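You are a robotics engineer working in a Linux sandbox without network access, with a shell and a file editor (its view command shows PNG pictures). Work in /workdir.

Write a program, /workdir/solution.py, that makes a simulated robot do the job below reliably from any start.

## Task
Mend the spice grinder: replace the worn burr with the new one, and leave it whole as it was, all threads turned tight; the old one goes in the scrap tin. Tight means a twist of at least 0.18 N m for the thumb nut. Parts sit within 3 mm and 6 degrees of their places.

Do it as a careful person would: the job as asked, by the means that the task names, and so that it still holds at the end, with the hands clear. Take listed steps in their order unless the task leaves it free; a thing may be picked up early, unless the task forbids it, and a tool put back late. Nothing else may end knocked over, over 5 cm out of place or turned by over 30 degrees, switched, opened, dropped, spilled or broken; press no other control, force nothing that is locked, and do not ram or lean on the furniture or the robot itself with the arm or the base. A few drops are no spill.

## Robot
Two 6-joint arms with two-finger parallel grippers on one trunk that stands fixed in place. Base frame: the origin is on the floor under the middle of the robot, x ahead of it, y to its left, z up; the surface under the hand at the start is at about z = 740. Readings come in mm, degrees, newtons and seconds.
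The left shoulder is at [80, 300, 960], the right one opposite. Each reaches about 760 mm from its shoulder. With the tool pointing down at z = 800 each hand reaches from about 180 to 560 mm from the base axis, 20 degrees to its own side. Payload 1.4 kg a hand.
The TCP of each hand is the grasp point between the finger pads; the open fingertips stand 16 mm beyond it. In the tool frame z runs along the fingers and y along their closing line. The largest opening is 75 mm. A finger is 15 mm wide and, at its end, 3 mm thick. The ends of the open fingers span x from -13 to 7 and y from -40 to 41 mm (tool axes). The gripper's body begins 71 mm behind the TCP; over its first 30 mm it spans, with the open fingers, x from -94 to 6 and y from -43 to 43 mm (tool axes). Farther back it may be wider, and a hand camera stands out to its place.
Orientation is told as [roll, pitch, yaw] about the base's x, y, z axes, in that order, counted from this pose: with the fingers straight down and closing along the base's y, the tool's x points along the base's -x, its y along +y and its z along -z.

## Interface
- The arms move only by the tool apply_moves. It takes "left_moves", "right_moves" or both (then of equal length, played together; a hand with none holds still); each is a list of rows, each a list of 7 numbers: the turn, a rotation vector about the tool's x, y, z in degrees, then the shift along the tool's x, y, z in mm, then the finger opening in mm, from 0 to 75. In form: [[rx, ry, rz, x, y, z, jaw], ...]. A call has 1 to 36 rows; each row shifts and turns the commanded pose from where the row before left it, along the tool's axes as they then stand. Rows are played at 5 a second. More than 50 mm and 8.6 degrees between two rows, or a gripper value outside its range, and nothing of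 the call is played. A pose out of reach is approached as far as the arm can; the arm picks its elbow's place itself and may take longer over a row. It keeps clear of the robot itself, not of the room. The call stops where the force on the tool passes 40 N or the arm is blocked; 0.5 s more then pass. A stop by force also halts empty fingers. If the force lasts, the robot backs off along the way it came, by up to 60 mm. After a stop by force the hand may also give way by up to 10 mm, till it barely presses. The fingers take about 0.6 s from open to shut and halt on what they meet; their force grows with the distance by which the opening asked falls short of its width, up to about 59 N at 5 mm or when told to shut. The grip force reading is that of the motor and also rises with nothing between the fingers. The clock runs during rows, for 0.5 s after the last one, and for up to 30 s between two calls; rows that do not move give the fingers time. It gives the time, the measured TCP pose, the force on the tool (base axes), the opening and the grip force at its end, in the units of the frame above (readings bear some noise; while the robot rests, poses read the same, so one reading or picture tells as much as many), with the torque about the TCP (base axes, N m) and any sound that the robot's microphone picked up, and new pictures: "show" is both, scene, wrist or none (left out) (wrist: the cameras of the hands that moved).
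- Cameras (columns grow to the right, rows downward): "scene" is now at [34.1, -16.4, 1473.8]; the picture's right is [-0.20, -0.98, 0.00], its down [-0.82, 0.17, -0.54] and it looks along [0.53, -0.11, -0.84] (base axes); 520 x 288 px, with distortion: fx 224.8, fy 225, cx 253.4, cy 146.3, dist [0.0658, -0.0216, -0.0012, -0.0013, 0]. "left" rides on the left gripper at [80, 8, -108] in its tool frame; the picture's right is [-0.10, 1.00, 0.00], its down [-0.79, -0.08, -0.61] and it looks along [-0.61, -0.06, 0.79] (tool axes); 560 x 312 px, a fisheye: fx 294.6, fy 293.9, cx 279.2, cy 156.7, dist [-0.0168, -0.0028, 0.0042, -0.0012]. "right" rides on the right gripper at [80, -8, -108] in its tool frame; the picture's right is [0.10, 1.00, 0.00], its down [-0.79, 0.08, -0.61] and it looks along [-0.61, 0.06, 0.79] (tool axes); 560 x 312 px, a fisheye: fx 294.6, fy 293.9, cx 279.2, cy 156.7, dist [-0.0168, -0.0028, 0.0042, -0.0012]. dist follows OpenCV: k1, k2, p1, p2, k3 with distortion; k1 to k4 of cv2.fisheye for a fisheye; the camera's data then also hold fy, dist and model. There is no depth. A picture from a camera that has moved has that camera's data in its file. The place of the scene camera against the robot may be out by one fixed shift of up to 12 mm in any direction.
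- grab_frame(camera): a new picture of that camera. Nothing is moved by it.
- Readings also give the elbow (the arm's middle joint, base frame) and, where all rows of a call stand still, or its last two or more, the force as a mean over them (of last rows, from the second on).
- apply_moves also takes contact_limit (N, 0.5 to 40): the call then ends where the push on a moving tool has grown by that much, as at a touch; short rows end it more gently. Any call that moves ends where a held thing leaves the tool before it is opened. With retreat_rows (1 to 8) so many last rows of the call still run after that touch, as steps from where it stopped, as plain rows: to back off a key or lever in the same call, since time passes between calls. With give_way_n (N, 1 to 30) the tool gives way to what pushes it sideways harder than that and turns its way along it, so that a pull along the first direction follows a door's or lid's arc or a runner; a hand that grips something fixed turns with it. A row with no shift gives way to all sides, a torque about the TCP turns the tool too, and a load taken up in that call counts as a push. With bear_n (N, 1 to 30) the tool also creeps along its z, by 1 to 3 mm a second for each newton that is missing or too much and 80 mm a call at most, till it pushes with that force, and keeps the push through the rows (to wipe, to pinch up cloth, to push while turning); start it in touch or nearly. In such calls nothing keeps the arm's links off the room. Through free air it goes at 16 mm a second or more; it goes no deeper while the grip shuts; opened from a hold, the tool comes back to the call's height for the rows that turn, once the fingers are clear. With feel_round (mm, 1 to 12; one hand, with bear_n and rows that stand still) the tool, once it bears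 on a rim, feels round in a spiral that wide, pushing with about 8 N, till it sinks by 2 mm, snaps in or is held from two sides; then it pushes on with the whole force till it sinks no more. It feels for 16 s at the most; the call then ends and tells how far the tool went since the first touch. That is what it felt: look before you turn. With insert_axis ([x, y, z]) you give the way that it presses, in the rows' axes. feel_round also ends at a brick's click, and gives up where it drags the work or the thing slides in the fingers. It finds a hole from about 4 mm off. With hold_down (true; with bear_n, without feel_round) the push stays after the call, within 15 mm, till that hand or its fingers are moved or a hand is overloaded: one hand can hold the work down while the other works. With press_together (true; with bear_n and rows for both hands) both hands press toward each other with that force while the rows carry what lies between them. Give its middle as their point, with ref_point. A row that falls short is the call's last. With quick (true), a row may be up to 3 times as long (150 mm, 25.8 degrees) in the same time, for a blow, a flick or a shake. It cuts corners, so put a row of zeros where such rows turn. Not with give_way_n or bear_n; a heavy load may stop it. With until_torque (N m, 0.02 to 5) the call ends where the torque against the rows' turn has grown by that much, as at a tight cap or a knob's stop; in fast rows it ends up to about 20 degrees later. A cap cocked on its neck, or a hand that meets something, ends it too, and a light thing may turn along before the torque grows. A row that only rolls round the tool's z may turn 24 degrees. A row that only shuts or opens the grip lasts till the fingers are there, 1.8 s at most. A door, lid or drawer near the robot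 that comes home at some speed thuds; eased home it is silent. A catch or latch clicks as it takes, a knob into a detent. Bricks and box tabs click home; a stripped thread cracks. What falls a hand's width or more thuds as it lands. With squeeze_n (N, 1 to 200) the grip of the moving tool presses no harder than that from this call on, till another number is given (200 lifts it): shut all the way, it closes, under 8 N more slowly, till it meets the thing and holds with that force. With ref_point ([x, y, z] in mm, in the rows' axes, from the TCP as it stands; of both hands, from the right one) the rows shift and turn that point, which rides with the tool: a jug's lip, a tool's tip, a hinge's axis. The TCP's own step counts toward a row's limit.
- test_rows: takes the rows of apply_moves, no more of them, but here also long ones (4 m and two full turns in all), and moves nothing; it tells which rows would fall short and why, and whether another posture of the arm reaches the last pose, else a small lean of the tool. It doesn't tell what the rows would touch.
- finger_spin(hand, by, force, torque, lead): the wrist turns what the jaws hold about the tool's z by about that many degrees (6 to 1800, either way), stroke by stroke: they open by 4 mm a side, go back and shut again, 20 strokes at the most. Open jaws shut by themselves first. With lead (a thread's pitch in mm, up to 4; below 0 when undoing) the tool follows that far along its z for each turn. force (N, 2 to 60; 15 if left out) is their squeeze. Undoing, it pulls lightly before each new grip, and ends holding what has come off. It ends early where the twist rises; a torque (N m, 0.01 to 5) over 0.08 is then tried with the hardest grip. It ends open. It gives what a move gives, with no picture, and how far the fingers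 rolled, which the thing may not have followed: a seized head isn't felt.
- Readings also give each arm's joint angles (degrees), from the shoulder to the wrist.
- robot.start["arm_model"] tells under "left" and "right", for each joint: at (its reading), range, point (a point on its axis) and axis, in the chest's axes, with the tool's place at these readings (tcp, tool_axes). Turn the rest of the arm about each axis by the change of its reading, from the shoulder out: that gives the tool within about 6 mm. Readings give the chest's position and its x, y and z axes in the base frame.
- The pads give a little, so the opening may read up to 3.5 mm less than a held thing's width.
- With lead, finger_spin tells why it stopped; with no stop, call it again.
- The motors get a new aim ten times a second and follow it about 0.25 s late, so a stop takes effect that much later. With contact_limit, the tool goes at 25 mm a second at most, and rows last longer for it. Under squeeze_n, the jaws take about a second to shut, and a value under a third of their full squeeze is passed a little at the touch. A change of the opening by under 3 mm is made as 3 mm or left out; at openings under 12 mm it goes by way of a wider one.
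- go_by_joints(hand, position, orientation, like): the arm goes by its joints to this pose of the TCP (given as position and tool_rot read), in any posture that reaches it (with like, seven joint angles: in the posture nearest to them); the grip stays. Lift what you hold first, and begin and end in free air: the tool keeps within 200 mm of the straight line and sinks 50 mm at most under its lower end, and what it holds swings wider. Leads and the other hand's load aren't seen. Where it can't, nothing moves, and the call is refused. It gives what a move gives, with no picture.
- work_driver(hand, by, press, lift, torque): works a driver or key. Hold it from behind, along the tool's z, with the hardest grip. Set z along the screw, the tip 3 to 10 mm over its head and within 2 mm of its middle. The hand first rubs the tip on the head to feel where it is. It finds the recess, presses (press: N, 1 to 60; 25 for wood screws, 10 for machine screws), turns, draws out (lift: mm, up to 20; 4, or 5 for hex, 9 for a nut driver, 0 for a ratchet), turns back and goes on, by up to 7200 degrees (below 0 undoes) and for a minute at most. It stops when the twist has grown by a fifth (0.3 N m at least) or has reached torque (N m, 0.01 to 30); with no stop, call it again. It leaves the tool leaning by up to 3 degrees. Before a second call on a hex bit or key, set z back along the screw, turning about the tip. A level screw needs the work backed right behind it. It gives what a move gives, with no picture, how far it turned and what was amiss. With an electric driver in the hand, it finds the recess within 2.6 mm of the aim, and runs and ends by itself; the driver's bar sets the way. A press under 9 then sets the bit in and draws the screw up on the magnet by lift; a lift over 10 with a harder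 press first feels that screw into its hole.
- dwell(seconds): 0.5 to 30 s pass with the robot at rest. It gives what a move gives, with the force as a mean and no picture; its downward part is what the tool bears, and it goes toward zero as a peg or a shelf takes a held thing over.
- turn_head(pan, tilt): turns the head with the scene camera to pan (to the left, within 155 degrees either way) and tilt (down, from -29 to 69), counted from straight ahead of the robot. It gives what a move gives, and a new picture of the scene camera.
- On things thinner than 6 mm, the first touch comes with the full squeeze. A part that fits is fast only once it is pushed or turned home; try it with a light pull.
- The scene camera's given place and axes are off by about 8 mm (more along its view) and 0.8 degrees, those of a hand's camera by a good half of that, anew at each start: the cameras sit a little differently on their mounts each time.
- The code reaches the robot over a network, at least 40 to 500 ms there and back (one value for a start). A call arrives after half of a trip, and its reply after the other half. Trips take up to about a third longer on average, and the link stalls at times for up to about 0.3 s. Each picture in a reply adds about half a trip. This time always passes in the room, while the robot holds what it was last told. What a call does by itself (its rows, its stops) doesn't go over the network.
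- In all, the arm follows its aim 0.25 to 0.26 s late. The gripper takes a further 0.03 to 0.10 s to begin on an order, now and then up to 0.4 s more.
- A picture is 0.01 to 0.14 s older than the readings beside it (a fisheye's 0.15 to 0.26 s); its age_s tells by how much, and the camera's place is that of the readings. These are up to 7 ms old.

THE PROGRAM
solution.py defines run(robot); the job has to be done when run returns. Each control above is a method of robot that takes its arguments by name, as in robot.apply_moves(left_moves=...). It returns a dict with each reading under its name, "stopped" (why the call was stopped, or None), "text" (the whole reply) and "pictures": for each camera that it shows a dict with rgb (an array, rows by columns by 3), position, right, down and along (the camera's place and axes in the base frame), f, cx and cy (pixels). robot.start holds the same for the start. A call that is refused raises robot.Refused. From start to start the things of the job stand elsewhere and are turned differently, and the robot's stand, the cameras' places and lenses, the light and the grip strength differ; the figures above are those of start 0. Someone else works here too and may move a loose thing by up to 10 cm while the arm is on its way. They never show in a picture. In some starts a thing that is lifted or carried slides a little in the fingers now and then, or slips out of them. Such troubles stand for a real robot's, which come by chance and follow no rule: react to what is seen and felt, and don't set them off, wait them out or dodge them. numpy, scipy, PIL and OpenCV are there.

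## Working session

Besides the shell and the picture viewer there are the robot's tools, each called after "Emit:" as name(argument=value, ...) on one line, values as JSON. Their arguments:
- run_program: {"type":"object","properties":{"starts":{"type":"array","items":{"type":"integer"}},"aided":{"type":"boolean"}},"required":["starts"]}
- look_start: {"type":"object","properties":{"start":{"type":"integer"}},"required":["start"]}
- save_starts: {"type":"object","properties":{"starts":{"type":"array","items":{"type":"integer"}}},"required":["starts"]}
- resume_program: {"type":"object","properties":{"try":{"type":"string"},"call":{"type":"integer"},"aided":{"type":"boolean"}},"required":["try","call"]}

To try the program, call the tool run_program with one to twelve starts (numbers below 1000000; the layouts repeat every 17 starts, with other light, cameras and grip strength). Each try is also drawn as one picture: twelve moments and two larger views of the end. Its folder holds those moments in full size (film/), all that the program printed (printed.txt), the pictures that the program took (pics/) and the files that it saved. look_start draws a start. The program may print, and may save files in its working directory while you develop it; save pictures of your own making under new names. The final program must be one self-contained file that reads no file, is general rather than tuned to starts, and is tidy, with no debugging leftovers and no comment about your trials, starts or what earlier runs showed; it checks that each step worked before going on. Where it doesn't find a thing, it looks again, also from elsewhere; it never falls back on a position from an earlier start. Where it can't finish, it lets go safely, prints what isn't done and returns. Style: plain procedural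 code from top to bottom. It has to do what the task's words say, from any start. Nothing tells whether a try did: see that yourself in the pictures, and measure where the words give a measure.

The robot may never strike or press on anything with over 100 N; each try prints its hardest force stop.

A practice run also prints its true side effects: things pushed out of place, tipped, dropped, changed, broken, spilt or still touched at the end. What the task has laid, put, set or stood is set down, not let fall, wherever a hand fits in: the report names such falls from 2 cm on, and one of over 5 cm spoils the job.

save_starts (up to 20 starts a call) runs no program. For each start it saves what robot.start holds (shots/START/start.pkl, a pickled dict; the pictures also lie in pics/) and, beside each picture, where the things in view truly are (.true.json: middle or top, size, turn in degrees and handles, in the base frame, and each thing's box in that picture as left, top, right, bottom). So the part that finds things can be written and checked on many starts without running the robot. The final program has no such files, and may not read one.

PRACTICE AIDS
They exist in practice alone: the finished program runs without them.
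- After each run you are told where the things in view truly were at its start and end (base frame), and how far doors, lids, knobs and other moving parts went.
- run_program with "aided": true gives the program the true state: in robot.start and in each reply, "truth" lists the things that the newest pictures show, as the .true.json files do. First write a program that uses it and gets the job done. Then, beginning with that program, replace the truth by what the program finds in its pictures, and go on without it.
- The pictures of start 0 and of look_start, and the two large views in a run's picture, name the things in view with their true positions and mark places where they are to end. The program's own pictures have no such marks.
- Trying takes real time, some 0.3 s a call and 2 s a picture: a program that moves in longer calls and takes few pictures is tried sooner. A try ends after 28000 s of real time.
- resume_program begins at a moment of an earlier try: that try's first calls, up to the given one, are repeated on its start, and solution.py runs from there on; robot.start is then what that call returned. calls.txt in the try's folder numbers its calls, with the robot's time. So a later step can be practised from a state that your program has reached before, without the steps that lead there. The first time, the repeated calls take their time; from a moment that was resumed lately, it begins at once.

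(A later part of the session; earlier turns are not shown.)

```bash
cd /workdir/dev; cat see.py hand.py
```

```text
from way import *
from scipy.optimize import least_squares


def look(arm):
    """A view from the hand's camera: the picture, the camera's true pose, and what hides part of it."""
    pic = arm.robot.grab_frame(camera=arm.hand)["pictures"][arm.hand]
    tool = tool_pose(arm)
    view = pic, tool @ arm.eye, [(gripper(arm.width), tool)] + ([(SHAPE[arm.held], tool @ arm.grip)] if arm.held else [])
    dbg.keep(arm, view)
    return view


def behind(view, others):
    """The view with more things that may hide what is looked for."""
    return view[0], view[1], view[2] + others


def look_from(arm, bench, goals):
    """A view from the first of these poses that is free, as a list that is empty where none is."""
    for goal in goals:
        if is_free(arm, bench, [goal], 15):
            travel(arm, bench, goal)
            return [look(arm)]
    return []


def overview(arm, bench, radius, angles):
    """Views of the table from high above."""
    return [view for angle in angles
            for view in look_from(arm, bench, [tool_at(polar(arm, radius, angle, z), pitch, angle)
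                                               for pitch in (0, 8, 16, 30) for z in (1010, 980)])]


def close_views(arm, bench, p):
    """Views of a point from near by, from the left, the right and the front."""
    stances = ((22, 45, 70), (35, 70, 60), (45, 95, 55), (22, 70, 130), (40, 130, 130))
    return [view for side in (-40, 40, 0)
            for view in look_from(arm, bench, [facing(arm, p, pitch, share * side, back, height)
                                               for pitch, back, height in stances for share in (1, 0.6)])]


def find_camera_mount(arm):
    """Finds how the hand's camera truly sits from where the fingers show in its pictures."""
    nominal, T, spread = arm.eye, np.eye(4), doubt([6, 4, 7], 0.3)
    for arm.jaw, fit in ((75, search), (20, refine), (48, refine)):
        play(arm, [], 4)
        T, share, spread = fit(gripper(arm.width), T, spread, [(look(arm)[0], nominal, [])], nominal[:3, 3])
        log("mount", arm.width, round(share, 2), gap(inv(T) @ nominal, nominal))
    if share < 0.4:
        raise Trouble("the fingers cannot be made out")
    arm.eye, arm.jaw = inv(T) @ nominal, 75


def fit_arm(arm, sightings, grinder):
    """Fits the errors of the arm's readings and the grinder's place to where the camera saw the grinder."""
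    home = backward(arm.hand, tool_at(polar(arm, 320, 0, 880), 0, 0))

    def unpack(x):
        arm.offset = x[:6]
        arm.shift = forward(arm.hand, home)[:3, 3] - forward(arm.hand, home + x[:6])[:3, 3] + x[6:9]
        return frame([x[9], x[10], TABLE], turn("z", x[11]))

    def misses(x):
        place, out = unpack(x), [x[:9] / [0.7, 1, 1, 4, 3, 3, 3, 3, 8]]
        for q, seen, weight in sightings:
            tool = tool_pose(arm, q)
            step = gap(place, tool @ seen)
            step[:3] += np.cross(np.radians(step[3:]), tool[:3, 3] - place[:3, 3])
            out.append(weight @ step)
        return np.concatenate(out)

    start = np.concatenate([arm.offset, np.zeros(3), grinder[:2, 3], [yaw_of(grinder)]])
    fit = least_squares(misses, start, loss="soft_l1", f_scale=2)
    dbg.CTX["fit"] = (fit.x, np.abs(fit.fun[9:]).reshape(-1, 6).max(1))
    return unpack(fit.x)


SURVEY = [(25, 0, 60, 250), (30, -45, 30, 225), (30, 45, 30, 225), (15, 0, 20, 235), (45, 0, 70, 200),
          (45, 35, 115, 110), (30, 0, 130, 90), (45, -35, 115, 110), (25, -35, 130, 100)]


def survey(arm, bench):
    """Looks at the grinder from several sides to learn its place and the errors of the arm's readings."""
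    shape, sightings, misses = grinder_shape(bench, ["crank"]), [], 0
    for stance in SURVEY:
        for view in look_from(arm, bench, [facing(arm, bench.grinder[:3, 3], *stance)]):
            tool = tool_pose(arm)
            seen, share, spread = search(shape, bench.grinder, doubt(4, 1.5) if sightings else doubt(12, 3.5), [view], tool[:3, 3])
            dbg.draw(view, [(shape, seen)], "survey %.2f" % share)
            log("survey", stance, round(share, 2), gap(seen, bench.grinder))
            if share < 0.48:
                misses += 1
                continue
            if not sightings and "crank" in bench.fitted:
                seen = max(quarter_turns(seen), key=lambda G: edge_count(seated("crank"), G, behind(view, [(shape, seen)])))
                bench.grinder = on_table(seen)
            sightings.append((arm.q, inv(tool) @ seen, np.linalg.cholesky(inv(spread + doubt(0.5, 0.15))).T))
            bench.grinder = fit_arm(arm, sightings, bench.grinder)
        if misses > 1:
            return False
    log("arm", *dbg.CTX.get("fit", ()))
    return len(sightings) > 2


def quarter_turns(T):
    return [T @ frame(R=turn("z", angle)) for angle in (0, 90, 180, 270)]


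def edge_count(shape, T, view):
    """How many points of the shape's outline lie on edges near that pose."""
    return refine(shape, T, doubt(1, 1.5), [view])[1] * len(visible(shape, T, view))


def on_table(T):
    return frame([T[0, 3], T[1, 3], TABLE], turn("z", yaw_of(T)))


def middle(name, T):
    points = apply(T, corners(SHAPE[name]))
    return (points.min(0) + points.max(0)) / 2


def in_work_area(bench, p):
    """Whether a place is one where a part may lie within reach, and not at the leaflet with its pictures of the parts."""
    ahead, aside = (p - bench.grinder[:3, 3])[:2]
    return (ahead < 110 or abs(aside) > 250) and np.linalg.norm((p - shoulder("right")[1])[:2]) < 745


def recognise(bench, name, views, near=None):
    """Looks for a thing in the views, near a point or all over the table. Gives its pose and how well it fits."""
    shape = grinder_shape(bench) if name == "grinder" else SHAPE[name]
    views = [behind(view, things(bench, [name])) for view in views]
    maps = [likeness(view, colours_of(shape)) for view in views]
    spots = [p for p in likely_spots(shape, views, maps) if name not in SEAT or in_work_area(bench, p)][:4] if views else []
    if near is not None:
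        spots = [p for p in spots if np.linalg.norm((p - near)[:2]) < 60] + [np.array([near[0], near[1], TABLE])]
    if name in SEAT:
        if "board" in bench.places:
            spots += [p + [0, 0, 10] for p in spots if np.abs(apply(inv(bench.places["board"]), p)).max() < 75]
        tops = apply(bench.grinder, [(x, y, 72) for x in (-40, 40) for y in (-40, 40)] + [(0, 0, SEAT[name])])
        spots += [p for p in tops if near is None or np.linalg.norm((p - near)[:2]) < 70]
    T, fit = best_pose(shape, resting_turns(name), spots, views, maps, doubt([4, 4, 2], [3, 3, 8]))
    dbg.draws(views, shape, T, "%s %.2f" % (name, fit))
    log("  recognise", name, round(fit, 2), T[:3, 3], T[:3, 2], round(yaw_of(T)))
    return (T if name in SEAT else on_table(T)), fit


def find_grinder(arm, bench):
    """Finds the grinder, and with it the errors of the arm's readings."""
    before = bench.grinder
    for radius, angles in ((280, (-12, 12, 32)), (250, (-30, 0, 22, 45)), (340, (40, 20, 0, -20))):
        views = overview(arm, bench, radius, angles)
        T, fit = max((recognise(bench, "grinder", [view]) for view in views), key=lambda found: found[1], default=(None, 0))
        if fit > 0.45:
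            bench.grinder = T if before is None else min(quarter_turns(T), key=lambda G: abs(gap(G, before)[5]))
            if survey(arm, bench):
                return
    raise Trouble("the grinder is not to be found")


def seat_pose(grinder, name):
    return upright(grinder @ frame([0, 0, SEAT[name]]))


def note(bench, name, T):
    """Keeps where a thing was seen: in its seat on the grinder, or loose."""
    off = gap(T, seat_pose(bench.grinder, name)) if name in SEAT else np.full(6, np.inf)
    if np.linalg.norm(off[:2]) < 4 and abs(off[2]) < (9 if name == "nut" else 2.5) and tilt_of(T) < 9:
        bench.fitted.append(name)
    else:
        bench.places[name] = T


def find_lost(arm, bench):
    """Looks for all things whose place is not known, from above and then from close by."""
    if "grinder" in bench.lost:
        find_grinder(arm, bench)
        bench.lost.remove("grinder")
    for radius, angles in ((310, (40, 15, -10, -32)), (250, (-40, -15, 10, 35)), (350, (48, 28, 5, -20, -42))):
        views = overview(arm, bench, radius, angles) if bench.lost else []
        for name in list(bench.lost):
            T, fit = recognise(bench, name, views)
            if fit > 0.2:
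                bench.places[name] = T
                near = close_views(arm, bench, middle(name, T))
                del bench.places[name]
                T, fit = recognise(bench, name, near, middle(name, T))
            if fit > 0.47:
                note(bench, name, T)
                bench.lost.remove(name)
    if bench.lost:
        raise Trouble("not to be found: " + ", ".join(bench.lost))


def fit_or_search(shape, T, near, far, views, pivot=None):
    """Fits a pose close to the belief, or farther from it where that matches clearly better."""
    close = refine(shape, T, near, views, pivot)
    wide = search(shape, T, far, views, pivot, 2000, 3)
    return (wide if wide[1] > 1.1 * close[1] + 0.04 else close)[:2]


def see_grinder(arm, bench, view):
    """Where the grinder shows in this view. Its crank and nut have play, and only count as hiding it."""
    loose = [name for name in ("crank", "nut") if name in bench.fitted]
    view = behind(view, [(seated(name), bench.grinder) for name in loose] + things(bench, ["grinder"]))
    shape = grinder_shape(bench, loose)
    T, share = fit_or_search(shape, bench.grinder, doubt(1.5, 0.4), doubt(4, 1.2), [view], tool_pose(arm)[:3, 3])
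    dbg.draw(view, [(shape, T)] + view[2][1:2], "grinder %.2f" % share)
    log("  grinder", view[0]["n"], round(share, 2), gap(T, bench.grinder))
    if share < 0.35:
        raise Trouble("the grinder is not where it was", "grinder")
    return T


def see_on_shaft(arm, bench, name, height=0):
    """Sees a part that is on the shaft about that high over its seat. Gives the seat, and how the part lies against it."""
    pic, camera, hiding = look(arm)
    view, fitted = (pic, camera, hiding[:1]), [part for part in bench.fitted if part != name]
    rest = SimpleNamespace(grinder=bench.grinder, places=bench.places, fitted=fitted)
    rest.grinder = see_grinder(arm, rest, behind(view, [(seated(name), raised(bench.grinder, height))]))
    seat, view = rest.grinder @ frame([0, 0, SEAT[name]]), behind(view, things(rest))
    near, far = doubt([0.5, 0.5, 1], [1.5, 1.5, 2]), doubt([0.7, 0.7, 5], [2, 2, 4])
    T, share = fit_or_search(SHAPE[name], raised(seat, height), near, far, [view])
    dbg.draw(view, [(SHAPE[name], T)], "%s %.2f" % (name, share))
    log("  on shaft", name, round(share, 2), gap(T, seat))
    if share < 0.33 or gap(T, seat)[2] < -3:
        raise Trouble("the %s is not on the shaft" % name, name)
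    return upright(seat), gap(T, seat)


def see_part(bench, name, view, least):
    """Fits a loose thing to a view and keeps its pose. At least that share of its outline has to show."""
    view = behind(view, things(bench, [name]))
    T, share = fit_or_search(SHAPE[name], bench.places[name], doubt(1.5, [0.7, 0.7, 2]), doubt([5, 5, 2], [1.5, 1.5, 5]), [view])
    dbg.draw(view, [(SHAPE[name], T)], "%s %.2f" % (name, share))
    log("  part", name, view[0]["n"], round(share, 2), gap(T, bench.places[name]))
    if share < least:
        raise Trouble("the %s is not where it was" % name, name)
    bench.places[name] = T
    return T


def see_grip(arm, view):
    """Updates how the held part lies in the fingers."""
    shape, own = SHAPE[arm.held], (view[0], arm.eye, [(gripper(arm.width), np.eye(4))])
    T, share = fit_or_search(shape, arm.grip, doubt([0.8, 0.6, 0.8], 0.6), doubt([4, 1, 4], [1.5, 6, 1.5]), [own], PAD)
    if share < 0.35:
        T, share, _ = search(shape, arm.grip, doubt([8, 1, 8], [3, 20, 3]), [own], PAD)
    dbg.draw(own, [(shape, T)], "grip %.2f" % share)
    log("  grip", view[0]["n"], round(share, 2), gap(T, arm.grip), "w", arm.width)
    if share > 0.3:
        arm.grip = T
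from see import *

SQUEEZE = 35
LEAST_PITCH, MOST_PITCH = -40, 46
# How far the fingers lean against a part's axis on the shaft, so that the shaft's tip stays clear of the palm.
LEAN = {"nut": 30, "crank": 30, "hopper": 30, "ring": 45, "worn burr": 45, "new burr": 45}
# Where a part can be gripped, the best first: a point in its own frame, and its width there.
BURR_HOLDS = [((0, 0, 11.5), 32), ((0, 0, 14.3), 32), ((0, 0, 7), 32)]
HOLDS = {"nut": [((0, 0, 10.6), 25), ((0, 0, 13), 25), ((0, 0, 8), 25)],
         "crank": [((0, 0, 14.4), 21.6), ((0, 0, 16), 21.6), ((68.5, 0, 27), 22.5)],
         "hopper": [((0, 0, 62), 19), ((0, 0, 14), 53.7)],
         "ring": [((0, 0, 18), 45)], "worn burr": BURR_HOLDS, "new burr": BURR_HOLDS}


def pad_at(p, pitch, yaw):
    """The tool's pose that has the middle of its pads at a point."""
    return tool_at(p, pitch, yaw) @ frame(-PAD)


def lean_of(grip):
    return np.degrees(np.arctan2(-grip[0, 2], -grip[2, 2]))


def holds(arm):
    return abs(arm.width - arm.span) < 3.5


def close_on(arm, name, place, width, squeeze=SQUEEZE):
    grip = inv(tool_pose(arm)) @ place
    arm.jaw, arm.span, arm.empty_bias = 0, width, arm.bias.copy()
    play(arm, [], 1, squeeze_n=squeeze)
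    if not holds(arm):
        raise Trouble("the fingers missed the %s" % name, name)
    if abs(grip[1, 3]) < 6:
        grip[1, 3] = 0
    arm.held, arm.grip = name, grip


def let_go(arm, spare=14):
    arm.jaw, arm.held, arm.bias = min(75, arm.span + spare), None, arm.empty_bias
    play(arm, [], 2)


def check_held(arm):
    """Makes sure that the part is still in the fingers, and sees how it lies there."""
    if not holds(arm):
        raise Trouble("the %s has left the fingers" % arm.held)
    view = look(arm)
    see_grip(arm, view)
    return view


def forget(bench, name):
    """Marks a thing as one that has to be looked for."""
    for thing in ["board", name] if name == "new burr" else [name]:
        bench.places.pop(thing, None)
        bench.fitted = [part for part in bench.fitted if part != thing]
        bench.lost = [other for other in bench.lost if other != thing] + [thing]


def lift_height(bench, place):
    """How far a part has to go straight up to be clear of what it stands on or in."""
    x, y, z = place[:3, 3] - bench.grinder[:3, 3]
    return max(35, SHAFT_TOP + 12 - z) if np.hypot(x, y) < 15 else 35


def back_off(arm, bench):
    """Gets the hand up into free air after a mishap, with the part if it still holds one that is loose."""
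    play(arm, [], 3)
    if arm.held and not holds(arm):
        forget(bench, arm.held)
    if arm.jaw == 0 and (arm.held is None or arm.held in bench.lost + bench.fitted):
        let_go(arm, 22)
    lift = lift_height(bench, tool_pose(arm) @ arm.grip) if arm.held else 35
    follow(arm, way_out(arm, tool_pose(arm), min(tool_pose(arm)[2, 3] + lift, 1010), 800)[1:], free=False)


def hand_fits(arm, tool, opening, others, heights):
    """Whether the hand can take this pose and those heights above it. The fingers may come nearer to things than the rest."""
    points, poses = hand_skin(opening), [raised(tool, z) for z in heights]
    fingers, body = points[points[:, 2] > -45], points[points[:, 2] <= -45]
    return (all(reachable(arm, T, 4) for T in poses)
            and all(room(fingers, T, others) > 0.5 and room(body, T, others) > 5 for T in poses))


def choose_grip(arm, bench, name, place):
    """The handiest way to grip a part that lies so: its pose in the tool's frame, its width and the opening to come with."""
    toward, lift, others = bearing(arm, place[:3, 3]), lift_height(bench, place), things(bench, [name])
    yaws = heading(place[:3, 0]) + np.array([90, -90]) if name == "crank" else toward + np.arange(-110, 111, 5)
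    changes = np.array([0, 5, 10, -4] + ([] if lift > 35 else [-10, 20, -20, 35, -35, 50, -50, 70, -70]))
    spares, options = (12,) if name in bench.fitted and "burr" in name else (22, 12), []
    for yaw in yaws:
        ahead, skew, up = turn("z", -yaw) @ place[:3, 2]
        tilt = np.degrees(np.arctan2(ahead, up))
        cost = 0.15 * abs(wrapped(yaw - toward)) + 100 * abs(skew)
        if name == "crank":
            cost += 30 * (wrapped(heading(place[:3, 0]) - yaw) * crank_side(arm, bench) < 0)
        elif abs(skew) > 0.14:
            continue
        for pitch in np.unique(np.clip(wrapped(LEAN[name] - tilt) + changes, LEAST_PITCH, MOST_PITCH)):
            options += [(cost + abs(wrapped(pitch + tilt - LEAN[name])) + 4 * rank + 3 * (spare < 22), pitch, yaw, rank, spare)
                        for rank in range(len(HOLDS[name])) for spare in spares]
    for cost, pitch, yaw, rank, spare in sorted(options):
        point, width = HOLDS[name][rank]
        tool, opening = pad_at(apply(place, point), pitch, yaw), min(75, round(width + spare))
        if (hand_fits(arm, tool, opening, others, (0, 14, 28, lift))
                and all(clearance(apply(raised(tool, z), hand_skin(opening)), [(SHAPE[name], place)]) > -3 for z in (0, 14))):
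            log("  choose", name, "cost %.0f pitch %.0f side %.0f" % (cost, pitch, wrapped(yaw - toward)), rank, spare, "lean %.0f" % lean_of(inv(tool) @ place))
            return inv(tool) @ place, width, opening
    raise Trouble("the %s lies out of reach" % name, name)


def crank_side(arm, bench):
    """1 where the crank belongs to the left as the arm faces the grinder, -1 where to the right."""
    return np.sign(wrapped(yaw_of(bench.grinder) - bearing(arm, bench.grinder[:3, 3])))


def pose_of(bench, name):
    if name in bench.fitted:
        return seat_pose(bench.grinder, name)
    return upright(bench.places[name]) if tilt_of(bench.places[name]) < 7 else bench.places[name]


def see_place(arm, bench, name, least):
    if name in bench.fitted:
        return seat_pose(see_grinder(arm, bench, look(arm)), name)
    see_part(bench, name, look(arm), least)
    return pose_of(bench, name)


def take(arm, bench, name):
    """Grips a part, wherever it is, and lifts it clear."""
    place = pose_of(bench, name)
    grip, width, arm.jaw = choose_grip(arm, bench, name, place)
    travel(arm, bench, raised(place @ inv(grip), 28))
    for height, least in ((8, 0.5 if name == "crank" else 0.36), (0, 0.3)):
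        place = see_place(arm, bench, name, least)
        move(arm, raised(place @ inv(grip), height))
    settle(arm, place @ inv(grip), 0.8)
    close_on(arm, name, place if name in bench.fitted else see_place(arm, bench, name, 0.25), width)
    dbg.state(arm, "gripped")
    bench.places.pop(name, None)
    bench.fitted = [part for part in bench.fitted if part != name]
    lift = lift_height(bench, place)
    for height in [*np.linspace(0, lift, int(lift / 36) + 2)[1:], lift]:
        move(arm, raised(place @ inv(grip), height), 6, rest=2)
        log("  lift", gap(tool_pose(arm), raised(place @ inv(grip), height)))
    if gap(tool_pose(arm) @ arm.grip, place)[2] < lift - 10:
        raise Trouble("the %s does not come up" % name)
    check_held(arm)


def in_the_way(arm, bench, points):
    """Whether something with these points would stand where the hand needs room at the tin or the new burr."""
    for name in {"tin", "new burr"} & set(bench.places):
        p = bench.places[name][:3, 3]
        ahead, aside, _ = ((points - p) @ turn("z", bearing(arm, p))).T
        if ((ahead > -220) & (ahead < 70) & (np.abs(aside) < 55)).any():
            return True
    return False


def parking(arm, bench):
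    """The tool's pose that puts the held part on a clear place of the table, as upright as the grip allows."""
    lean, stances, spots = lean_of(arm.grip), [], []
    for side in (0, 30, -30, 60, -60, 85, -85, 108, -108):
        for pitch in np.unique(np.clip(lean + np.array([0, -8, 8]), LEAST_PITCH, MOST_PITCH)):
            turned = wrapped(heading((tool_at((0, 0, 0), pitch, side) @ arm.grip)[:3, 0]) - 90 * crank_side(arm, bench))
            stances.append((4 * abs(lean - pitch) + 0.2 * abs(side) + abs(turned) * (arm.held == "crank"), pitch, side))
    rightmost = bearing(arm, bench.places.get("board", bench.grinder)[:3, 3]) - 5
    for angle in np.arange(max(rightmost, -40), 58, 3):
        for radius in range(300, 510, 20):
            p = polar(arm, radius, angle, TABLE)
            away = p - bench.grinder[:3, 3]
            if p[0] > 330 and away[0] < 50 and np.linalg.norm(away) > 125:
                burr = np.linalg.norm(p - bench.places["new burr"][:3, 3]) if "new burr" in bench.places else 200
                spots.append((4 * (away[1] < 0) + 0.3 * max(170 - burr, 0) - 0.05 * radius, p))
    own, others = apply(arm.grip, part_skin(arm.held)), things(bench)
    points = np.vstack([own, hand_skin(min(75, round(arm.span + 22)))])
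    options = sorted((cost + more + 0.6 * (45 - margin), pitch, side, k, margin) for cost, pitch, side in stances
                     for k, (more, _) in enumerate(spots) for margin in (45, 30, 20, 10))
    for cost, pitch, side, k, margin in options:
        tool = tool_at(spots[k][1], pitch, bearing(arm, spots[k][1]) + side)
        tool = raised(tool, TABLE - apply(tool, points)[:, 2].min())
        if (not in_the_way(arm, bench, apply(tool, own)) and all(reachable(arm, raised(tool, z), 7) for z in (0, 40))
                and all(clearance(apply(raised(tool, z), points), others) > margin for z in (0, 60))):
            log("  parking", tool[:3, 3], "cost %.0f pitch %.0f side %.0f margin %d" % (cost, pitch, side, margin))
            return tool
    raise Trouble("there is no room on the table for the %s" % arm.held)


def lowered(arm, tool, level):
    """The pose at the height where the lowest point of the hand and its load is at that level."""
    return raised(tool, level - apply(tool, hand_points(arm))[:, 2].min())


def release(arm, bench, tool, spare):
    """Lowers the held part to this pose of the tool, lets go and draws the hand up. Gives the part's pose."""
    move(arm, raised(tool, 9))
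    settle(arm, raised(tool, 9), 2)
    move(arm, raised(tool, -2), 2.5, free=False)
    dbg.state(arm, "down")
    name, place = arm.held, tool_pose(arm) @ arm.grip
    bench.places[name] = upright(place) if tilt_of(place) < 15 else place
    let_go(arm, spare)
    move(arm, raised(tool, 30), 8)
    return place


def set_down(arm, bench):
    """Puts the held part on the table. One that may topple there is looked for anew."""
    name, tool = arm.held, parking(arm, bench)
    travel(arm, bench, raised(tool, 25))
    check_held(arm)
    if tilt_of(release(arm, bench, lowered(arm, tool, TABLE), 20)) < 15:
        see_part(bench, name, look(arm), 0.36)
    else:
        forget(bench, name)
```

```bash
cd /workdir/dev; cat job.py
```

```text
from hand import *

THREAD_PITCH = 1.0
TIGHT = 0.24


def swing(arm, tool, axis, angle, rise=0.0, **options):
    """Swings the hand from that pose round an upright axis, rising that much on the way. Gives the pose at the end."""
    poses = [moved(tool, k * np.array([0, 0, rise, 0, 0, angle]), axis) for k in np.linspace(0, 1, int(abs(angle) / 7.5) + 2)[1:]]
    follow(arm, poses, **options)
    return poses[-1]


def nut_pose(place, yaw):
    return pad_at(apply(place, HOLDS["nut"][0][0]), LEAN["nut"], yaw)


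def stroke_range(arm, bench):
    """The two directions between which the hand can swing round the nut."""
    seat = seat_pose(bench.grinder, "nut")
    toward = bearing(arm, seat[:3, 3])
    ends = [max(a for a in range(0, 86, 5) if a == 0 or reachable(arm, raised(nut_pose(seat, toward + way * a), 28), 8))
            for way in (-1, 1)]
    return toward - ends[0], toward + ends[1]


def reach_nut(arm, bench, yaw):
    """Brings the open fingers round the nut. Gives its height over its seat."""
    arm.jaw = 47
    travel(arm, bench, raised(nut_pose(seat_pose(bench.grinder, "nut"), yaw), 30))
    seat, off = see_on_shaft(arm, bench, "nut", 3)
    move(arm, raised(nut_pose(seat, yaw), off[2] + 8))
    move(arm, raised(nut_pose(seat, yaw), off[2]))
    return off[2]


def grip_nut(arm, bench, yaw, height, squeeze):
    """Looks at the nut between the open fingers and grips it. Gives its pose and its height over its seat."""
    seat, off = see_on_shaft(arm, bench, "nut", height)
    place = raised(seat, off[2])
    settle(arm, nut_pose(place, yaw), 1.2)
    close_on(arm, "nut", place, HOLDS["nut"][0][1], squeeze)
    return place, off[2]


def unscrew(arm, bench):
    """Turns the nut up its thread, stroke by stroke, until it comes away in the fingers."""
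    first, last = stroke_range(arm, bench)
    height, heights, rise = reach_nut(arm, bench, first), [], THREAD_PITCH * (last - first) / 360
    while len(heights) * rise < 10:
        place, height = grip_nut(arm, bench, first, height, SQUEEZE)
        tool = swing(arm, nut_pose(place, first), place[:3, 3], last - first, rise, rest=1, free=False)
        dbg.state(arm, "undo %d" % len(heights))
        height += rise
        heights.append(height)
        if height > 5.5 or (len(heights) > 3 and height < heights[-4] + rise):
            move(arm, raised(tool, 7), 2, free=False)
            if see_on_shaft(arm, bench, "nut", height + 3.5)[1][2] > height + 3.5:
                bench.fitted.remove("nut")
                move(arm, raised(tool, 22), 4)
                check_held(arm)
                return
            move(arm, tool, 3, rest=1, free=False)
        let_go(arm)
        swing(arm, tool, place[:3, 3], first - last, rest=4)
    raise Trouble("the nut does not come off")


def get_hold(arm, bench, name):
    """Sees to it that the part is in the fingers."""
    if arm.held is None and name == "nut" and name in bench.fitted:
        unscrew(arm, bench)
    elif arm.held is None:
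        take(arm, bench, name)


def park(arm, bench, name):
    get_hold(arm, bench, name)
    set_down(arm, bench)


def tin_pose(arm, bench):
    """The tool's pose that has the held part inside the tin, as low over its floor as the arm reaches."""
    tin, options = bench.places["tin"], []
    own, others = apply(arm.grip, part_skin(arm.held)), things(bench, ["tin"])
    walls = [(SHAPE["tin"][1:], tin)]
    for pitch in range(30, 67, 3):
        for short in (0, 8, 14, 20, 26):
            tool = facing(arm, tin[:3, 3], pitch, 0, 7 + short, 0)
            tool = lowered(arm, tool, TABLE + 4.5)
            if reachable(arm, tool, 3):
                drop, stretch = apply(tool, own)[:, 2].min() - TABLE, max(38 - readings_for(arm, tool)[2], 0)
                options.append((drop + 0.2 * short + 0.2 * abs(pitch - lean_of(arm.grip)) + 0.8 * stretch, pitch, short, tool))
    for cost, pitch, short, tool in sorted(options, key=lambda option: option[0]):
        poses = [raised(tool, z) for z in (0, 15, 45)]
        if (all(reachable(arm, T, 3) for T in poses) and room(hand_points(arm), poses[2], others) > 8
                and all(clearance(apply(T, np.vstack([own, hand_skin(round(arm.span + 10))])), walls + others) > 3 for T in poses)):
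            log("  tin", pitch, short, "drop %.1f" % (apply(tool, own)[:, 2].min() - TABLE - 4), tool[:3, 3], "elbow", readings_for(arm, tool)[2])
            return tool
    raise Trouble("the tin is out of reach", "tin")


def see_tin(arm, bench):
    """Looks at the tin from before it, and gives that view."""
    stances = [(pitch, 0, back, 80) for back in (70, 110, 150, 200) for pitch in (25, 35)]
    views = look_from(arm, bench, [facing(arm, bench.places["tin"][:3, 3], *stance) for stance in stances])
    if not views:
        raise Trouble("the tin is out of sight", "tin")
    bench.places["tin"] = on_table(see_part(bench, "tin", views[0], 0.4))
    return views[0]


def in_tin(bench, name):
    return name in bench.places and (np.abs(apply(inv(bench.places["tin"]), middle(name, bench.places[name]))) < [46, 36, 45]).all()


def scrap(arm, bench, name):
    """Lays a part on the floor of the tin."""
    if in_tin(bench, name):
        return
    get_hold(arm, bench, name)
    see_tin(arm, bench)
    travel(arm, bench, raised(tin_pose(arm, bench), 45))
    bench.places["tin"] = on_table(see_part(bench, "tin", check_held(arm), 0.3))
    laid = release(arm, bench, tin_pose(arm, bench), 10)
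    bench.places[name], fit = recognise(bench, name, [see_tin(arm, bench)], middle(name, laid))
    if fit < 0.25 or not in_tin(bench, name):
        raise Trouble("the %s does not show in the tin" % name, name)


def fitting_pose(arm, bench):
    """The held part's pose in its seat as the hand can bring it there, or None if the grip does not suit."""
    name, seat = arm.held, seat_pose(bench.grinder, arm.held)
    if not -6 < lean_of(arm.grip) - LEAN[name] < 12 or np.linalg.norm(apply(inv(arm.grip), PAD)[:2]) > 9:
        return None
    side = wrapped(yaw_of(seat @ inv(arm.grip)) - bearing(arm, seat[:3, 3]))
    as_it_was = [0] if name == "crank" or abs(side) < 45 else []
    for angle in as_it_was + [other - side for other in (0, -25, 25, -50, 50) if name != "crank"]:
        place = seat @ frame(R=turn("z", angle))
        if all(reachable(arm, raised(place @ inv(arm.grip), z), 3) for z in (0, SHAFT_TOP + 17 - SEAT[name])):
            return place
    return None


def hover(arm, bench, seat):
    """Holds the part just over the tip of the shaft, on its axis. Gives the seat as it shows from there."""
    name = arm.held
    above, tolerance = SHAFT_TOP + 3 - SEAT[name], 0.9 if name in ("crank", "nut") else 1.4
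    travel(arm, bench, raised(seat @ inv(arm.grip), above + 14))
    for _ in range(5):
        tip = apply(see_grinder(arm, bench, check_held(arm)), [0, 0, SHAFT_TOP])
        seat = frame(tip - [0, 0, SHAFT_TOP - SEAT[name]], seat[:3, :3])
        miss = gap(tool_pose(arm) @ arm.grip, raised(seat, above))
        log("  hover", miss)
        if np.linalg.norm(miss[:2]) < tolerance and abs(miss[2]) < 2.5:
            break
        settle(arm, raised(seat @ inv(arm.grip), above), 0.7 * tolerance, arm.grip[:3, 3])
    return seat


def sink(arm, bench, seat, height):
    """Lowers the held part on the shaft to that height over its seat. Where it is caught, it is eased and tried a little aside.

    The arm bends at a light touch unseen by its readings, so the short ways of the crank and the nut are judged by sight."""
    name, straight, shown = arm.held, raised(seat @ inv(arm.grip), height), seat
    by_sight, playing = name in ("crank", "nut"), np.array([1, 1, 0, 0, 0, name == "crank"])
    drift, aside = np.zeros(6), np.zeros(6)
    for k in range(1, 15):
        move(arm, raised(moved(straight, drift + aside, seat[:3, 3]), -3), 3, free=not by_sight)
        if by_sight:
            shown = seat_pose(see_grinder(arm, bench, check_held(arm)), name)
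        miss = gap(tool_pose(arm) @ arm.grip, raised(shown, height))
        log("  sink", k, round(height, 1), miss, force(arm))
        if miss[2] < 2.3:
            return
        if by_sight:
            drift += 0.7 * playing * (aside - miss)
        elif k % 4 == 2:
            check_held(arm)
        aside = playing * [*(turn("z", 137.5 * k) @ [0.14 * k + 0.7 * (not by_sight), 0, 0]), 0, 0, 3 * (k % 3 - 1)]
        move(arm, raised(moved(straight, drift + aside, seat[:3, 3]), miss[2] + 2.5), 2, rest=1, free=False)
    raise Trouble("the %s does not go down the shaft" % name)


def put_on(arm, bench, name):
    """Puts a part into its seat on the shaft; the nut onto the end of its thread."""
    for _ in range(5):
        get_hold(arm, bench, name)
        seat = fitting_pose(arm, bench)
        if seat is not None:
            break
        set_down(arm, bench)
        find_lost(arm, bench)
    else:
        raise Trouble("the %s cannot be gripped the right way up" % name)
    seat = hover(arm, bench, seat)
    below = [(grinder_shape(bench), bench.grinder)]
    fingers = apply(frame(seat_pose(bench.grinder, name)[:3, 3], seat[:3, :3]) @ inv(arm.grip), hand_skin(round(arm.width)))
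    end = 5.5 if name == "nut" else next((z for z in range(9) if clearance(fingers + [0, 0, z], below) > 0), 9)
    top = SHAFT_TOP + 3 - SEAT[name]
    for height in np.linspace(top, end, int((top - end) / 17) + 2)[1:]:
        sink(arm, bench, seat, height)
    dbg.state(arm, "down")
    bench.fitted.append(name)
    if name == "nut":
        swing(arm, raised(seat @ inv(arm.grip), end - 2), seat[:3, 3], stroke_range(arm, bench)[0] - yaw_of(tool_pose(arm)), free=False)
    let_go(arm)
    move(arm, raised(tool_pose(arm), 28), 8)
    seat, off = see_on_shaft(arm, bench, name, end * (name == "nut"))
    dbg.state(arm, "fitted")
    if off[2] > (8 if name == "nut" else 2.5):
        bench.fitted.remove(name)
        bench.places[name] = moved(seat, off, seat[:3, 3])
        raise Trouble("the %s is not down in its seat" % name)


def twist(arm, axis):
    """The torque that the hand feels about an upright axis."""
    lever = (tool_pose(arm)[:3, 3] - axis) / 1000
    return arm.reply[arm.hand + "_ft_torque"][2] + np.cross(lever, force(arm))[2]


def screw_on(arm, bench, name):
    """Runs the nut down its thread and turns it tight, in small steps once the twist rises above that of free turning."""
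    if name not in bench.fitted:
        put_on(arm, bench, name)
    last, first = stroke_range(arm, bench)
    height, heights, idle, squeeze = reach_nut(arm, bench, first), [], [], 28
    while len(heights) < 5 or height < heights[-5] - 0.5 or (height < 1 and squeeze < 55 and len(heights) < 40):
        place, height = grip_nut(arm, bench, first, height, squeeze)
        heights.append(height)
        tool, left, net, firm = nut_pose(place, first), first - last, 0, 0
        while left > 3:
            step = min(left, 90 if height > 1.2 else 20 if net < 0.07 else 7)
            tool = swing(arm, tool, place[:3, 3], -step, -THREAD_PITCH * step / 360, rest=2, free=False)
            left -= step
            if height > 1.2:
                idle.append(twist(arm, place[:3, 3]))
            net = twist(arm, place[:3, 3]) - (np.median(idle) if idle else 0.1)
            firm = firm + 1 if net > TIGHT and height < 1.2 else 0
            dbg.state(arm, "screw %d left %d net %.2f" % (len(heights), left, net))
            if firm == 2 or (firm and net > TIGHT + 0.08):
                let_go(arm)
                move(arm, raised(tool, 35), 8)
                return
        squeeze += 8 * (net > 0.12 and left < 4 and height < 0.3)
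        let_go(arm)
        swing(arm, tool, place[:3, 3], first - last, rest=4)
    if height > 1:
        unscrew(arm, bench)
    raise Trouble("the nut does not turn tight")


def straighten(arm, bench, name):
    """Turns the crank back by its knob where the nut has dragged it round within its play."""
    knob, width = HOLDS[name][-1]
    seat = seat_pose(bench.grinder, name)
    grip = inv(pad_at(apply(seat, knob), 30, bearing(arm, apply(seat, knob)))) @ seat
    arm.jaw = 50
    travel(arm, bench, raised(seat @ inv(grip), 25))
    seat, off = see_on_shaft(arm, bench, name)
    if abs(off[5]) < 2.5:
        return
    place = seat @ frame(R=turn("z", off[5]))
    move(arm, raised(place @ inv(grip), 6))
    settle(arm, place @ inv(grip), 1.2)
    close_on(arm, name, place, width, 15)
    for _ in range(6):
        swing(arm, tool_pose(arm), seat[:3, 3], -off[5], free=False)
        seat, off = see_on_shaft(arm, bench, name)
        if abs(off[5]) < 1.2:
            break
    let_go(arm, 22)
    move(arm, raised(tool_pose(arm), 35), 8)
    if abs(see_on_shaft(arm, bench, name)[1][5]) > 4:
        raise Trouble("the crank stays askew")


def rest_pose(arm):
    angle = bearing(arm, tool_pose(arm)[:3, 3])
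    return tool_at(polar(arm, 300, angle, 1010), 15, angle)


def get_ready(arm, bench, name):
    """Rises straight up, clear of all that may stand on the table, and finds how the camera sits."""
    start = tool_pose(arm)
    poses = [start]
    for z in np.arange(start[2, 3] + 20, 1010, 20):
        leaning = [tool_at([*start[:2, 3], z], pitch, yaw_of(start)) for pitch in range(0, 60, 3)]
        poses += [T for T in leaning if reachable(arm, T, 3)][:1]
    follow(arm, poses[1:] + by_joints(arm, poses[-1], rest_pose(arm)), 4)
    find_camera_mount(arm)
    bench.lost = ["grinder", "tin", "board", "new burr"]


def persist(arm, bench, step, name):
    """Does a step. After a mishap it backs off, looks for what has gone astray and tries again."""
    for attempt in range(7):
        try:
            if attempt:
                back_off(arm, bench)
            find_lost(arm, bench)
            step(arm, bench, name)
            return True
        except Trouble as trouble:
            print("%s: %s" % (name, trouble.args[0]))
            log("TROUBLE", arm.reply["t"], trouble.args)
            for thing in trouble.args[1:]:
                forget(bench, thing)
    return False


STEPS = [(get_ready, "camera", "set up the hand's camera"),
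         (park, "nut", "unscrew the nut"), (park, "crank", "take off the crank"),
         (park, "hopper", "take off the hopper"), (park, "ring", "take off the ring"),
         (scrap, "worn burr", "put the worn burr in the tin"), (put_on, "new burr", "fit the new burr"),
         (put_on, "ring", "fit the ring"), (put_on, "hopper", "fit the hopper"), (put_on, "crank", "fit the crank"),
         (screw_on, "nut", "turn the nut tight"), (straighten, "crank", "set the crank straight")]


def withdraw(arm, bench, name):
    """Sets down what is still held, and draws the hand back."""
    if arm.held:
        set_down(arm, bench)
    arm.jaw = 75
    travel(arm, bench, rest_pose(arm))


def run(robot):
    robot = dbg.Counting(robot)
    arm = new_arm(robot, "right")
    bench = SimpleNamespace(grinder=None, fitted=["worn burr", "ring", "hopper", "crank", "nut"], places={}, lost=[])
    work(arm, bench, list(STEPS))


def work(arm, bench, steps):
    while steps:
        dbg.step("%02d %s" % (len(STEPS) - len(steps), steps[0][1]), arm, bench)
        if not persist(arm, bench, *steps[0][:2]):
            break
        steps.pop(0)
    bench.lost = []
    persist(arm, bench, withdraw, "hand")
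    print("Not done: " + "; ".join(step[2] for step in steps) if steps else "The grinder is mended.")
```

```bash
cd /workdir/dev; cat dbg.py c6.py c7.py c8.py mos.py x8.py build.py use.sh; ls ../runs/017_start30 | head -30; ls ../runs
```

```text
import pickle,numpy as np,cv2
np.set_printoptions(precision=2,suppress=True,linewidth=220)
LOG=None
def log(*a):
    global LOG
    if LOG is None: LOG=open('log.txt','w')
    print(*a,file=LOG,flush=True)
def truth(s,name):
    for x in s.get('truth') or []:
        if x['name']==name and 'centre' in x: return x
N=[0,0];CTX={}
def keep(arm,view):
    CTX["held"]=arm.held;CTX["grip"]=arm.grip
    N[0]+=1;pic=view[0];pic['n']=N[0]
    pickle.dump(dict(pic=dict(pic),C=view[1],tool=view[2][0][1],width=arm.width,q=arm.q,t=arm.reply['t'],truth=arm.reply.get('truth'),ctx=dict(CTX)),open('v%03d.pkl'%N[0],'wb'))
    cv2.imwrite('v%03d_right.png'%N[0],pic['rgb'][:,:,::-1])
def draw(view,items,label=''):
    import mdl
    N[1]+=1
    im=mdl.overlay(view[0],[(s,T,view,c) for (s,T),c in zip(items,[(0,255,255),(255,0,255),(0,255,0),(255,255,0)])],label='v%d %s'%(view[0].get('n',0),label))
    cv2.imwrite('o%03d.jpg'%N[1],im)
def tr(s):
    return ' | '.join('%s %s y%d t%d'%(x['name'].split()[-1][:4],[int(v) for v in x['centre']],x['yaw'],x['tilt']) for x in s.get('truth') or [] if 'centre' in x and x['name'].split()[-1] not in('leaflet','tin','board'))
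class Counting:
    def __init__(s,robot,n=0): globals()['AIDED']=robot.start.get('truth') is not None;s._r=robot;s.n=n;s.start=robot.start;s.Refused=robot.Refused
    def __getattr__(s,k):
        f=getattr(s._r,k)
        def g(**kw):
            s.n+=1;return f(**kw)
        return g
def checkpoint(name,arm,*more):
    r=arm.robot;arm.robot=None;rep=arm.reply;arm.reply={k:v for k,v in rep.items() if k!='pictures'}
    pickle.dump((r.n,N,arm,more),open('cp_%s.pkl'%name,'wb'));arm.robot=r;log('CHECKPOINT',name,'call',r.n)
def restore(robot,f):
    n,NN,arm,more=pickle.load(open(f,'rb'));arm.robot=Counting(robot,n);N[:]=NN
    return (arm,*more)

def trace(arm,rows,last,qc):
    r=arm.reply
    with open('trace.pkl','ab') as f: pickle.dump(dict(t=r['t'],rows=rows,last=last,qc=qc,q=arm.q,F=r.get('right_mean force'),F1=r['right_contact_force'],T=r['right_ft_torque'],w=arm.width,gf=r['right_finger_force'],ctx=dict(CTX),text=r['text']),f)
def traces(run):
    out=[];f=open(run+'/trace.pkl','rb')
    while True:
        try: out.append(pickle.load(f))
        except EOFError: return out
def state(arm,tag):
    r=arm.reply;extra=[l for l in r['text'].split('\n') if not l.startswith(('right_','left_','t:','chest','head','right joints'))]
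    s=tr(arm.robot.grab_frame(camera='right'),arm.held) if r.get('truth') is not None or AIDED else ''
    log('%.1f'%r['t'],tag,'w',arm.width,r['right_finger_force'],'F',r.get('right_mean force'),'T',r['right_ft_torque'],extra or '',s)
AIDED=False
def tr(s,only=None):
    return ' | '.join('%s %s y%d t%d'%(x['name'].replace('spice grinder ','').replace('grinding ','').replace('grinder ','').replace('brass ','').replace('thumb ',''),[int(v) for v in x['centre']],x['yaw'],x['tilt']) for x in s.get('truth') or [] if 'centre' in x and x['name'].split()[-1] not in('leaflet','tin','board') and (only is None or only in x['name'] or 'base' in x['name']))
def step(name,arm,bench):
    CTX['step']=name;log('=====',name,'t',arm.reply['t'],'view',N[0],'bias',arm.bias);checkpoint(name.replace(' ','_'),arm,bench)
def scene(robot):
    r=robot.grab_frame(camera='scene');k=CTX['scenes']=CTX.get('scenes',0)+1
    pickle.dump(dict(pic=r['pictures']['scene'],truth=r.get('truth')),open('scene%d.pkl'%k,'wb'));cv2.imwrite('scene%d.png'%k,r['pictures']['scene']['rgb'][:,:,::-1])
def layout():
    import os,json,glob
    s=int(os.getcwd().split('start')[-1].split('_')[0])%17;th={}
    for f in glob.glob('/workdir/shots/%d/pics/*.true.json'%s):
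        for x in json.load(open(f))['things']:
            if 'centre' in x: th.setdefault(x['name'],x)
    return th
def seed(robot,bench):
    global AIDED
    from vis import frame,turn
    AIDED=bool(robot.start.get('truth'));th=layout()
    P=lambda n,z:frame([*th[n]['centre'][:2],z],turn('z',th[n]['yaw']))
    bench.grinder=P('thumb nut',740)
    bench.places.update({'tin':P('scrap tin',740),'board':P('spares board',740),'new burr':P('new burr',th['new burr']['foot_top_z'][0])})
def leaning(arm,bench):
    if layout()['new burr']['tilt']>5: raise SystemExit
def draws(views,shape,T,label=''):
    import mdl
    N[1]+=1
    if views: mdl.tile([mdl.overlay(v[0],[(shape,T,v,(0,255,255))],sc=1.5,label='v%d %s'%(v[0].get('n',0),label)) for v in views],2,'o%03d.jpg'%N[1])
import sys,glob,pickle,time,os,re
from see import *
import mdl
def D(run,n): return pickle.load(open('%s/v%03d.pkl'%(run,n),'rb'))
def V(run,n):
    d=D(run,n);pic={k:v for k,v in d['pic'].items() if not isinstance(k,tuple)}
    return (pic,d['C'],[(gripper(d['width']),d['tool'])])
if __name__=='__main__':
  for s,p in ((1,(416,-468,758)),(4,(499,-491,762)),(6,(491,-509,759)),(8,(601,-538,762)),(12,(411,-564,752)),(14,(559,-442,762))):
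    run='/workdir/runs/015_start%d'%s;out=[]
    for n in range(4,110):
        if not os.path.exists('%s/v%03d.pkl'%(run,n)): break
        d=D(run,n);r=np.linalg.norm(d['tool'][:3,3]-p)
        if r<130: out.append((n,int(r),int(d['t'])))
    print(s,out)
from c6 import *
CASES=[(1,(26,27,28),(416,-468,758)),(4,(33,34,35),(499,-491,762)),(6,(26,27,28),(491,-509,759)),(6,(85,86,87),(491,-509,759)),(8,(24,25,26),(601,-538,762)),(12,(30,31,32),(411,-564,752)),(14,(24,25,26),(559,-442,762))]
if __name__=='__main__':
    ims=[]
    for s,ns,p in CASES:
        for n in ns:
            v=V('/workdir/runs/015_start%d'%s,n);u=[559,311]-pixels_of(v,np.array(p,float))
            ims.append(mdl.overlay(v[0],[],sc=2.2,crop=(max(u[0]-55,0),max(u[1]-45,0),u[0]+55,u[1]+45),gamma=1,label='%d v%d'%(s,n)))
    mdl.tile(ims,6,'/tmp/a.png')
from c7 import *
import find,see,dbg
L=[]
find.log=lambda *a:L.append(' '.join(map(str,a)));see.log=lambda *a:None;dbg.draws=lambda *a:None
for s,ns,p in CASES:
    run='/workdir/runs/015_start%d'%s
    _,_,arm,(bench,)=pickle.load(open(run+'/cp_02_crank.pkl','rb'));bench.places.pop('new burr')
    views=[V(run,n) for n in ns];L.clear();t=time.time()
    T,fit=recognise(bench,'new burr',views,np.array(p,float))
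    print(s,ns,round(fit,2),T[:3,3],T[:3,2],'%.1fs'%(time.time()-t))
    if len(sys.argv)>1: print('\n'.join(L))
import sys,cv2,numpy as np
# usage: mos.py out cols scale files...
out=sys.argv[1];cols=int(sys.argv[2]);sc=float(sys.argv[3])
ims=[]
for f in sys.argv[4:]:
    im=cv2.imread(f)
    if im is None: continue
    if f.endswith(('_left.png','_right.png')): im=im[::-1,::-1]
    im=cv2.resize(im,None,fx=sc,fy=sc,interpolation=cv2.INTER_CUBIC)
    cv2.putText(im,f.split('/')[-1][:-4],(3,14),cv2.FONT_HERSHEY_SIMPLEX,.5,(0,255,255),1)
    ims.append(im)
H=max(i.shape[0] for i in ims);W=max(i.shape[1] for i in ims)
ims=[cv2.copyMakeBorder(i,0,H-i.shape[0],0,W-i.shape[1],cv2.BORDER_CONSTANT) for i in ims]
while len(ims)%cols: ims.append(ims[0]*0)
cv2.imwrite(out,np.vstack([np.hstack(ims[i:i+cols]) for i in range(0,len(ims),cols)]))
from job import *
def true_nut(arm):
    s=arm.robot.grab_frame(camera='right'); x=dbg.truth(s,'thumb nut'); return x and x['centre']
def seen(arm,bench):
    g=see_grinder(arm,bench,check_held(arm))
    return gap(tool_pose(arm)@arm.grip, seat_pose(g,'nut'))[:3]
def stir(arm,tool,axis,reach,turns=3):
    n=8*turns
    poses=[frame(turn('z',45*k)@[reach*(k+2)/(n+2),0,0])@tool for k in range(n)]
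    follow(arm,poses+[tool],free=False)
def run(robot):
    arm,bench=dbg.restore(robot,'/workdir/runs/015_start14/cp_10_nut.pkl'); dbg.AIDED=True
    take(arm,bench,'nut')
    seat0=fitting_pose(arm,bench)
    for mode in ('own','builtin'):
        for k,(r,a) in enumerate([(1.5,0),(1.5,180),(2.5,90),(2.5,270),(2.5,0),(2.5,180)]):
            seat=hover(arm,bench,seat0)
            tool=frame(turn('z',a)@[r,0,0])@seat@inv(arm.grip)
            settle(arm,raised(tool,13),0.6,arm.grip[:3,3])
            if mode=='own':
                move(arm,raised(tool,1.5),3,free=False)
                log('EXP',mode,r,a,'down',gap(tool_pose(arm)@arm.grip,seat)[:3],force(arm),seen(arm,bench),true_nut(arm))
                stir(arm,raised(tool,1.5),seat[:3,3],4)
                log('EXP',mode,r,a,'stir',gap(tool_pose(arm)@arm.grip,seat)[:3],force(arm),seen(arm,bench),true_nut(arm))
                move(arm,raised(tool,26),4,free=False)
            else:
                down=tool_pose(arm)[:3,:3].T@[0,0,-1]
                arm.reply=arm.robot.apply_moves(right_moves=[[0,0,0,0,0,0,0]]*2,bear_n=8,feel_round=4,insert_axis=[float(v) for v in down])
                arm.q=backward('right',read_pose(arm.reply,'right'))
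                log('EXP text',arm.reply['stopped'],[l for l in arm.reply['text'].split('\n') if not l.startswith(('left','chest','head'))])
                log('EXP',mode,r,a,'feel',gap(tool_pose(arm)@arm.grip,seat)[:3],force(arm),seen(arm,bench),true_nut(arm),'aim-read',gap(arm.aim,read_pose(arm.reply,'right')))
                play(arm,[],4)
                log('EXP',mode,r,a,'rest',gap(tool_pose(arm)@arm.grip,seat)[:3],force(arm))
                was=arm.aim; play(arm,[raised(was,z) for z in (6,12,18,24,30,36)],4)
                log('EXP',mode,r,a,'up',gap(tool_pose(arm)@arm.grip,seat)[:3],force(arm),'aim-read',gap(arm.aim,read_pose(arm.reply,'right')))
                A=raised(read_pose(arm.reply,'right'),5)
                rot=Rotation.from_matrix(A[:3,:3]@DOWN).as_euler('xyz',degrees=True)
                arm.reply=arm.robot.go_by_joints(hand='right',position=[float(v) for v in A[:3,3]],orientation=[float(v) for v in rot])
                arm.aim=A;arm.q=backward('right',read_pose(arm.reply,'right'))
                log('EXP joints',arm.reply['t'],arm.reply['stopped'],'aim-read',gap(arm.aim,read_pose(arm.reply,'right')))
"""Joins the modules into the one-file program."""
import re,sys,ast
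ORDER=[('vis','Seeing: camera models, convex solids and fitting their outlines to edges'),('arm','Moving the arm'),('parts','The shapes of the hand and of the things'),
       ('find','Finding things by their colours'),('way','Clear ways for the hand'),('see','Looking at the grinder and its parts'),('hand','Taking parts and setting them down'),('job','The job')]
imports=[];body=[]
for name,title in ORDER:
    lines=[]
    for l in open('/workdir/dev/%s.py'%name).read().split('\n'):
        t=l.strip()
        if re.match(r'(from \S+ )?import ',l):
            if l.split()[1] not in [n for n,_ in ORDER]+['dbg']: imports.append(l)
        elif not t.startswith(('dbg.','log(','robot = dbg.')): lines.append(l)
    body.append('# %s\n\n%s\n'%((' '+title+' ').center(110,'-'),'\n'.join(lines).strip('\n')))
text='\n\n'.join(body)
text=text.replace('''    work(arm, bench, list(STEPS))


def work(arm, bench, steps):
''','''    steps = list(STEPS)
''')
std=sorted(i for i in imports if i.split()[1] in('types','functools'));other=sorted((i for i in imports if i not in std),key=lambda i:(i.startswith('from'),i))
head=open('/workdir/dev/head.txt').read()
text=head+'\n'+'\n'.join(std)+'\n\n'+'\n'.join(other)+'\n\n'+text
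ast.parse(text);assert 'dbg' not in text and ' log(' not in text
open(sys.argv[1] if len(sys.argv)>1 else '/workdir/solution.py','w').write(text)
print(len(text.split('\n')),'lines')
#!/bin/bash
printf 'import sys\nsys.path.insert(0,"/workdir/dev")\nfrom %s import run\n' $1 > /workdir/solution.py
calls.txt
cp_00_camera.pkl
cp_01_nut.pkl
cp_02_crank.pkl
cp_03_hopper.pkl
cp_04_ring.pkl
cp_05_worn_burr.pkl
cp_06_new_burr.pkl
cp_07_ring.pkl
cp_08_hopper.pkl
cp_09_crank.pkl
cp_10_nut.pkl
cp_11_crank.pkl
film
film.png
log.txt
o001.jpg
o002.jpg
o003.jpg
o004.jpg
o005.jpg
o006.jpg
o007.jpg
o008.jpg
o009.jpg
o010.jpg
o011.jpg
o012.jpg
o013.jpg
o014.jpg
002_start13
003_start13
004_start0
005_start0
005_start15
005_start7
005_start9
006_start0
007_start0
008_start0
009_start0
010_start0
011_start0
012_start0
012_start17
012_start34
012_start51
013_start0
013_start10
013_start14
013_start2
013_start4
013_start5
013_start8
013_start9
014_start0
015_start1
015_start12
015_start14
015_start4
015_start6
015_start8
016_start14
017_start19
017_start20
017_start22
017_start24
017_start26
017_start27
017_start28
017_start30
017_start32
017_start33
```

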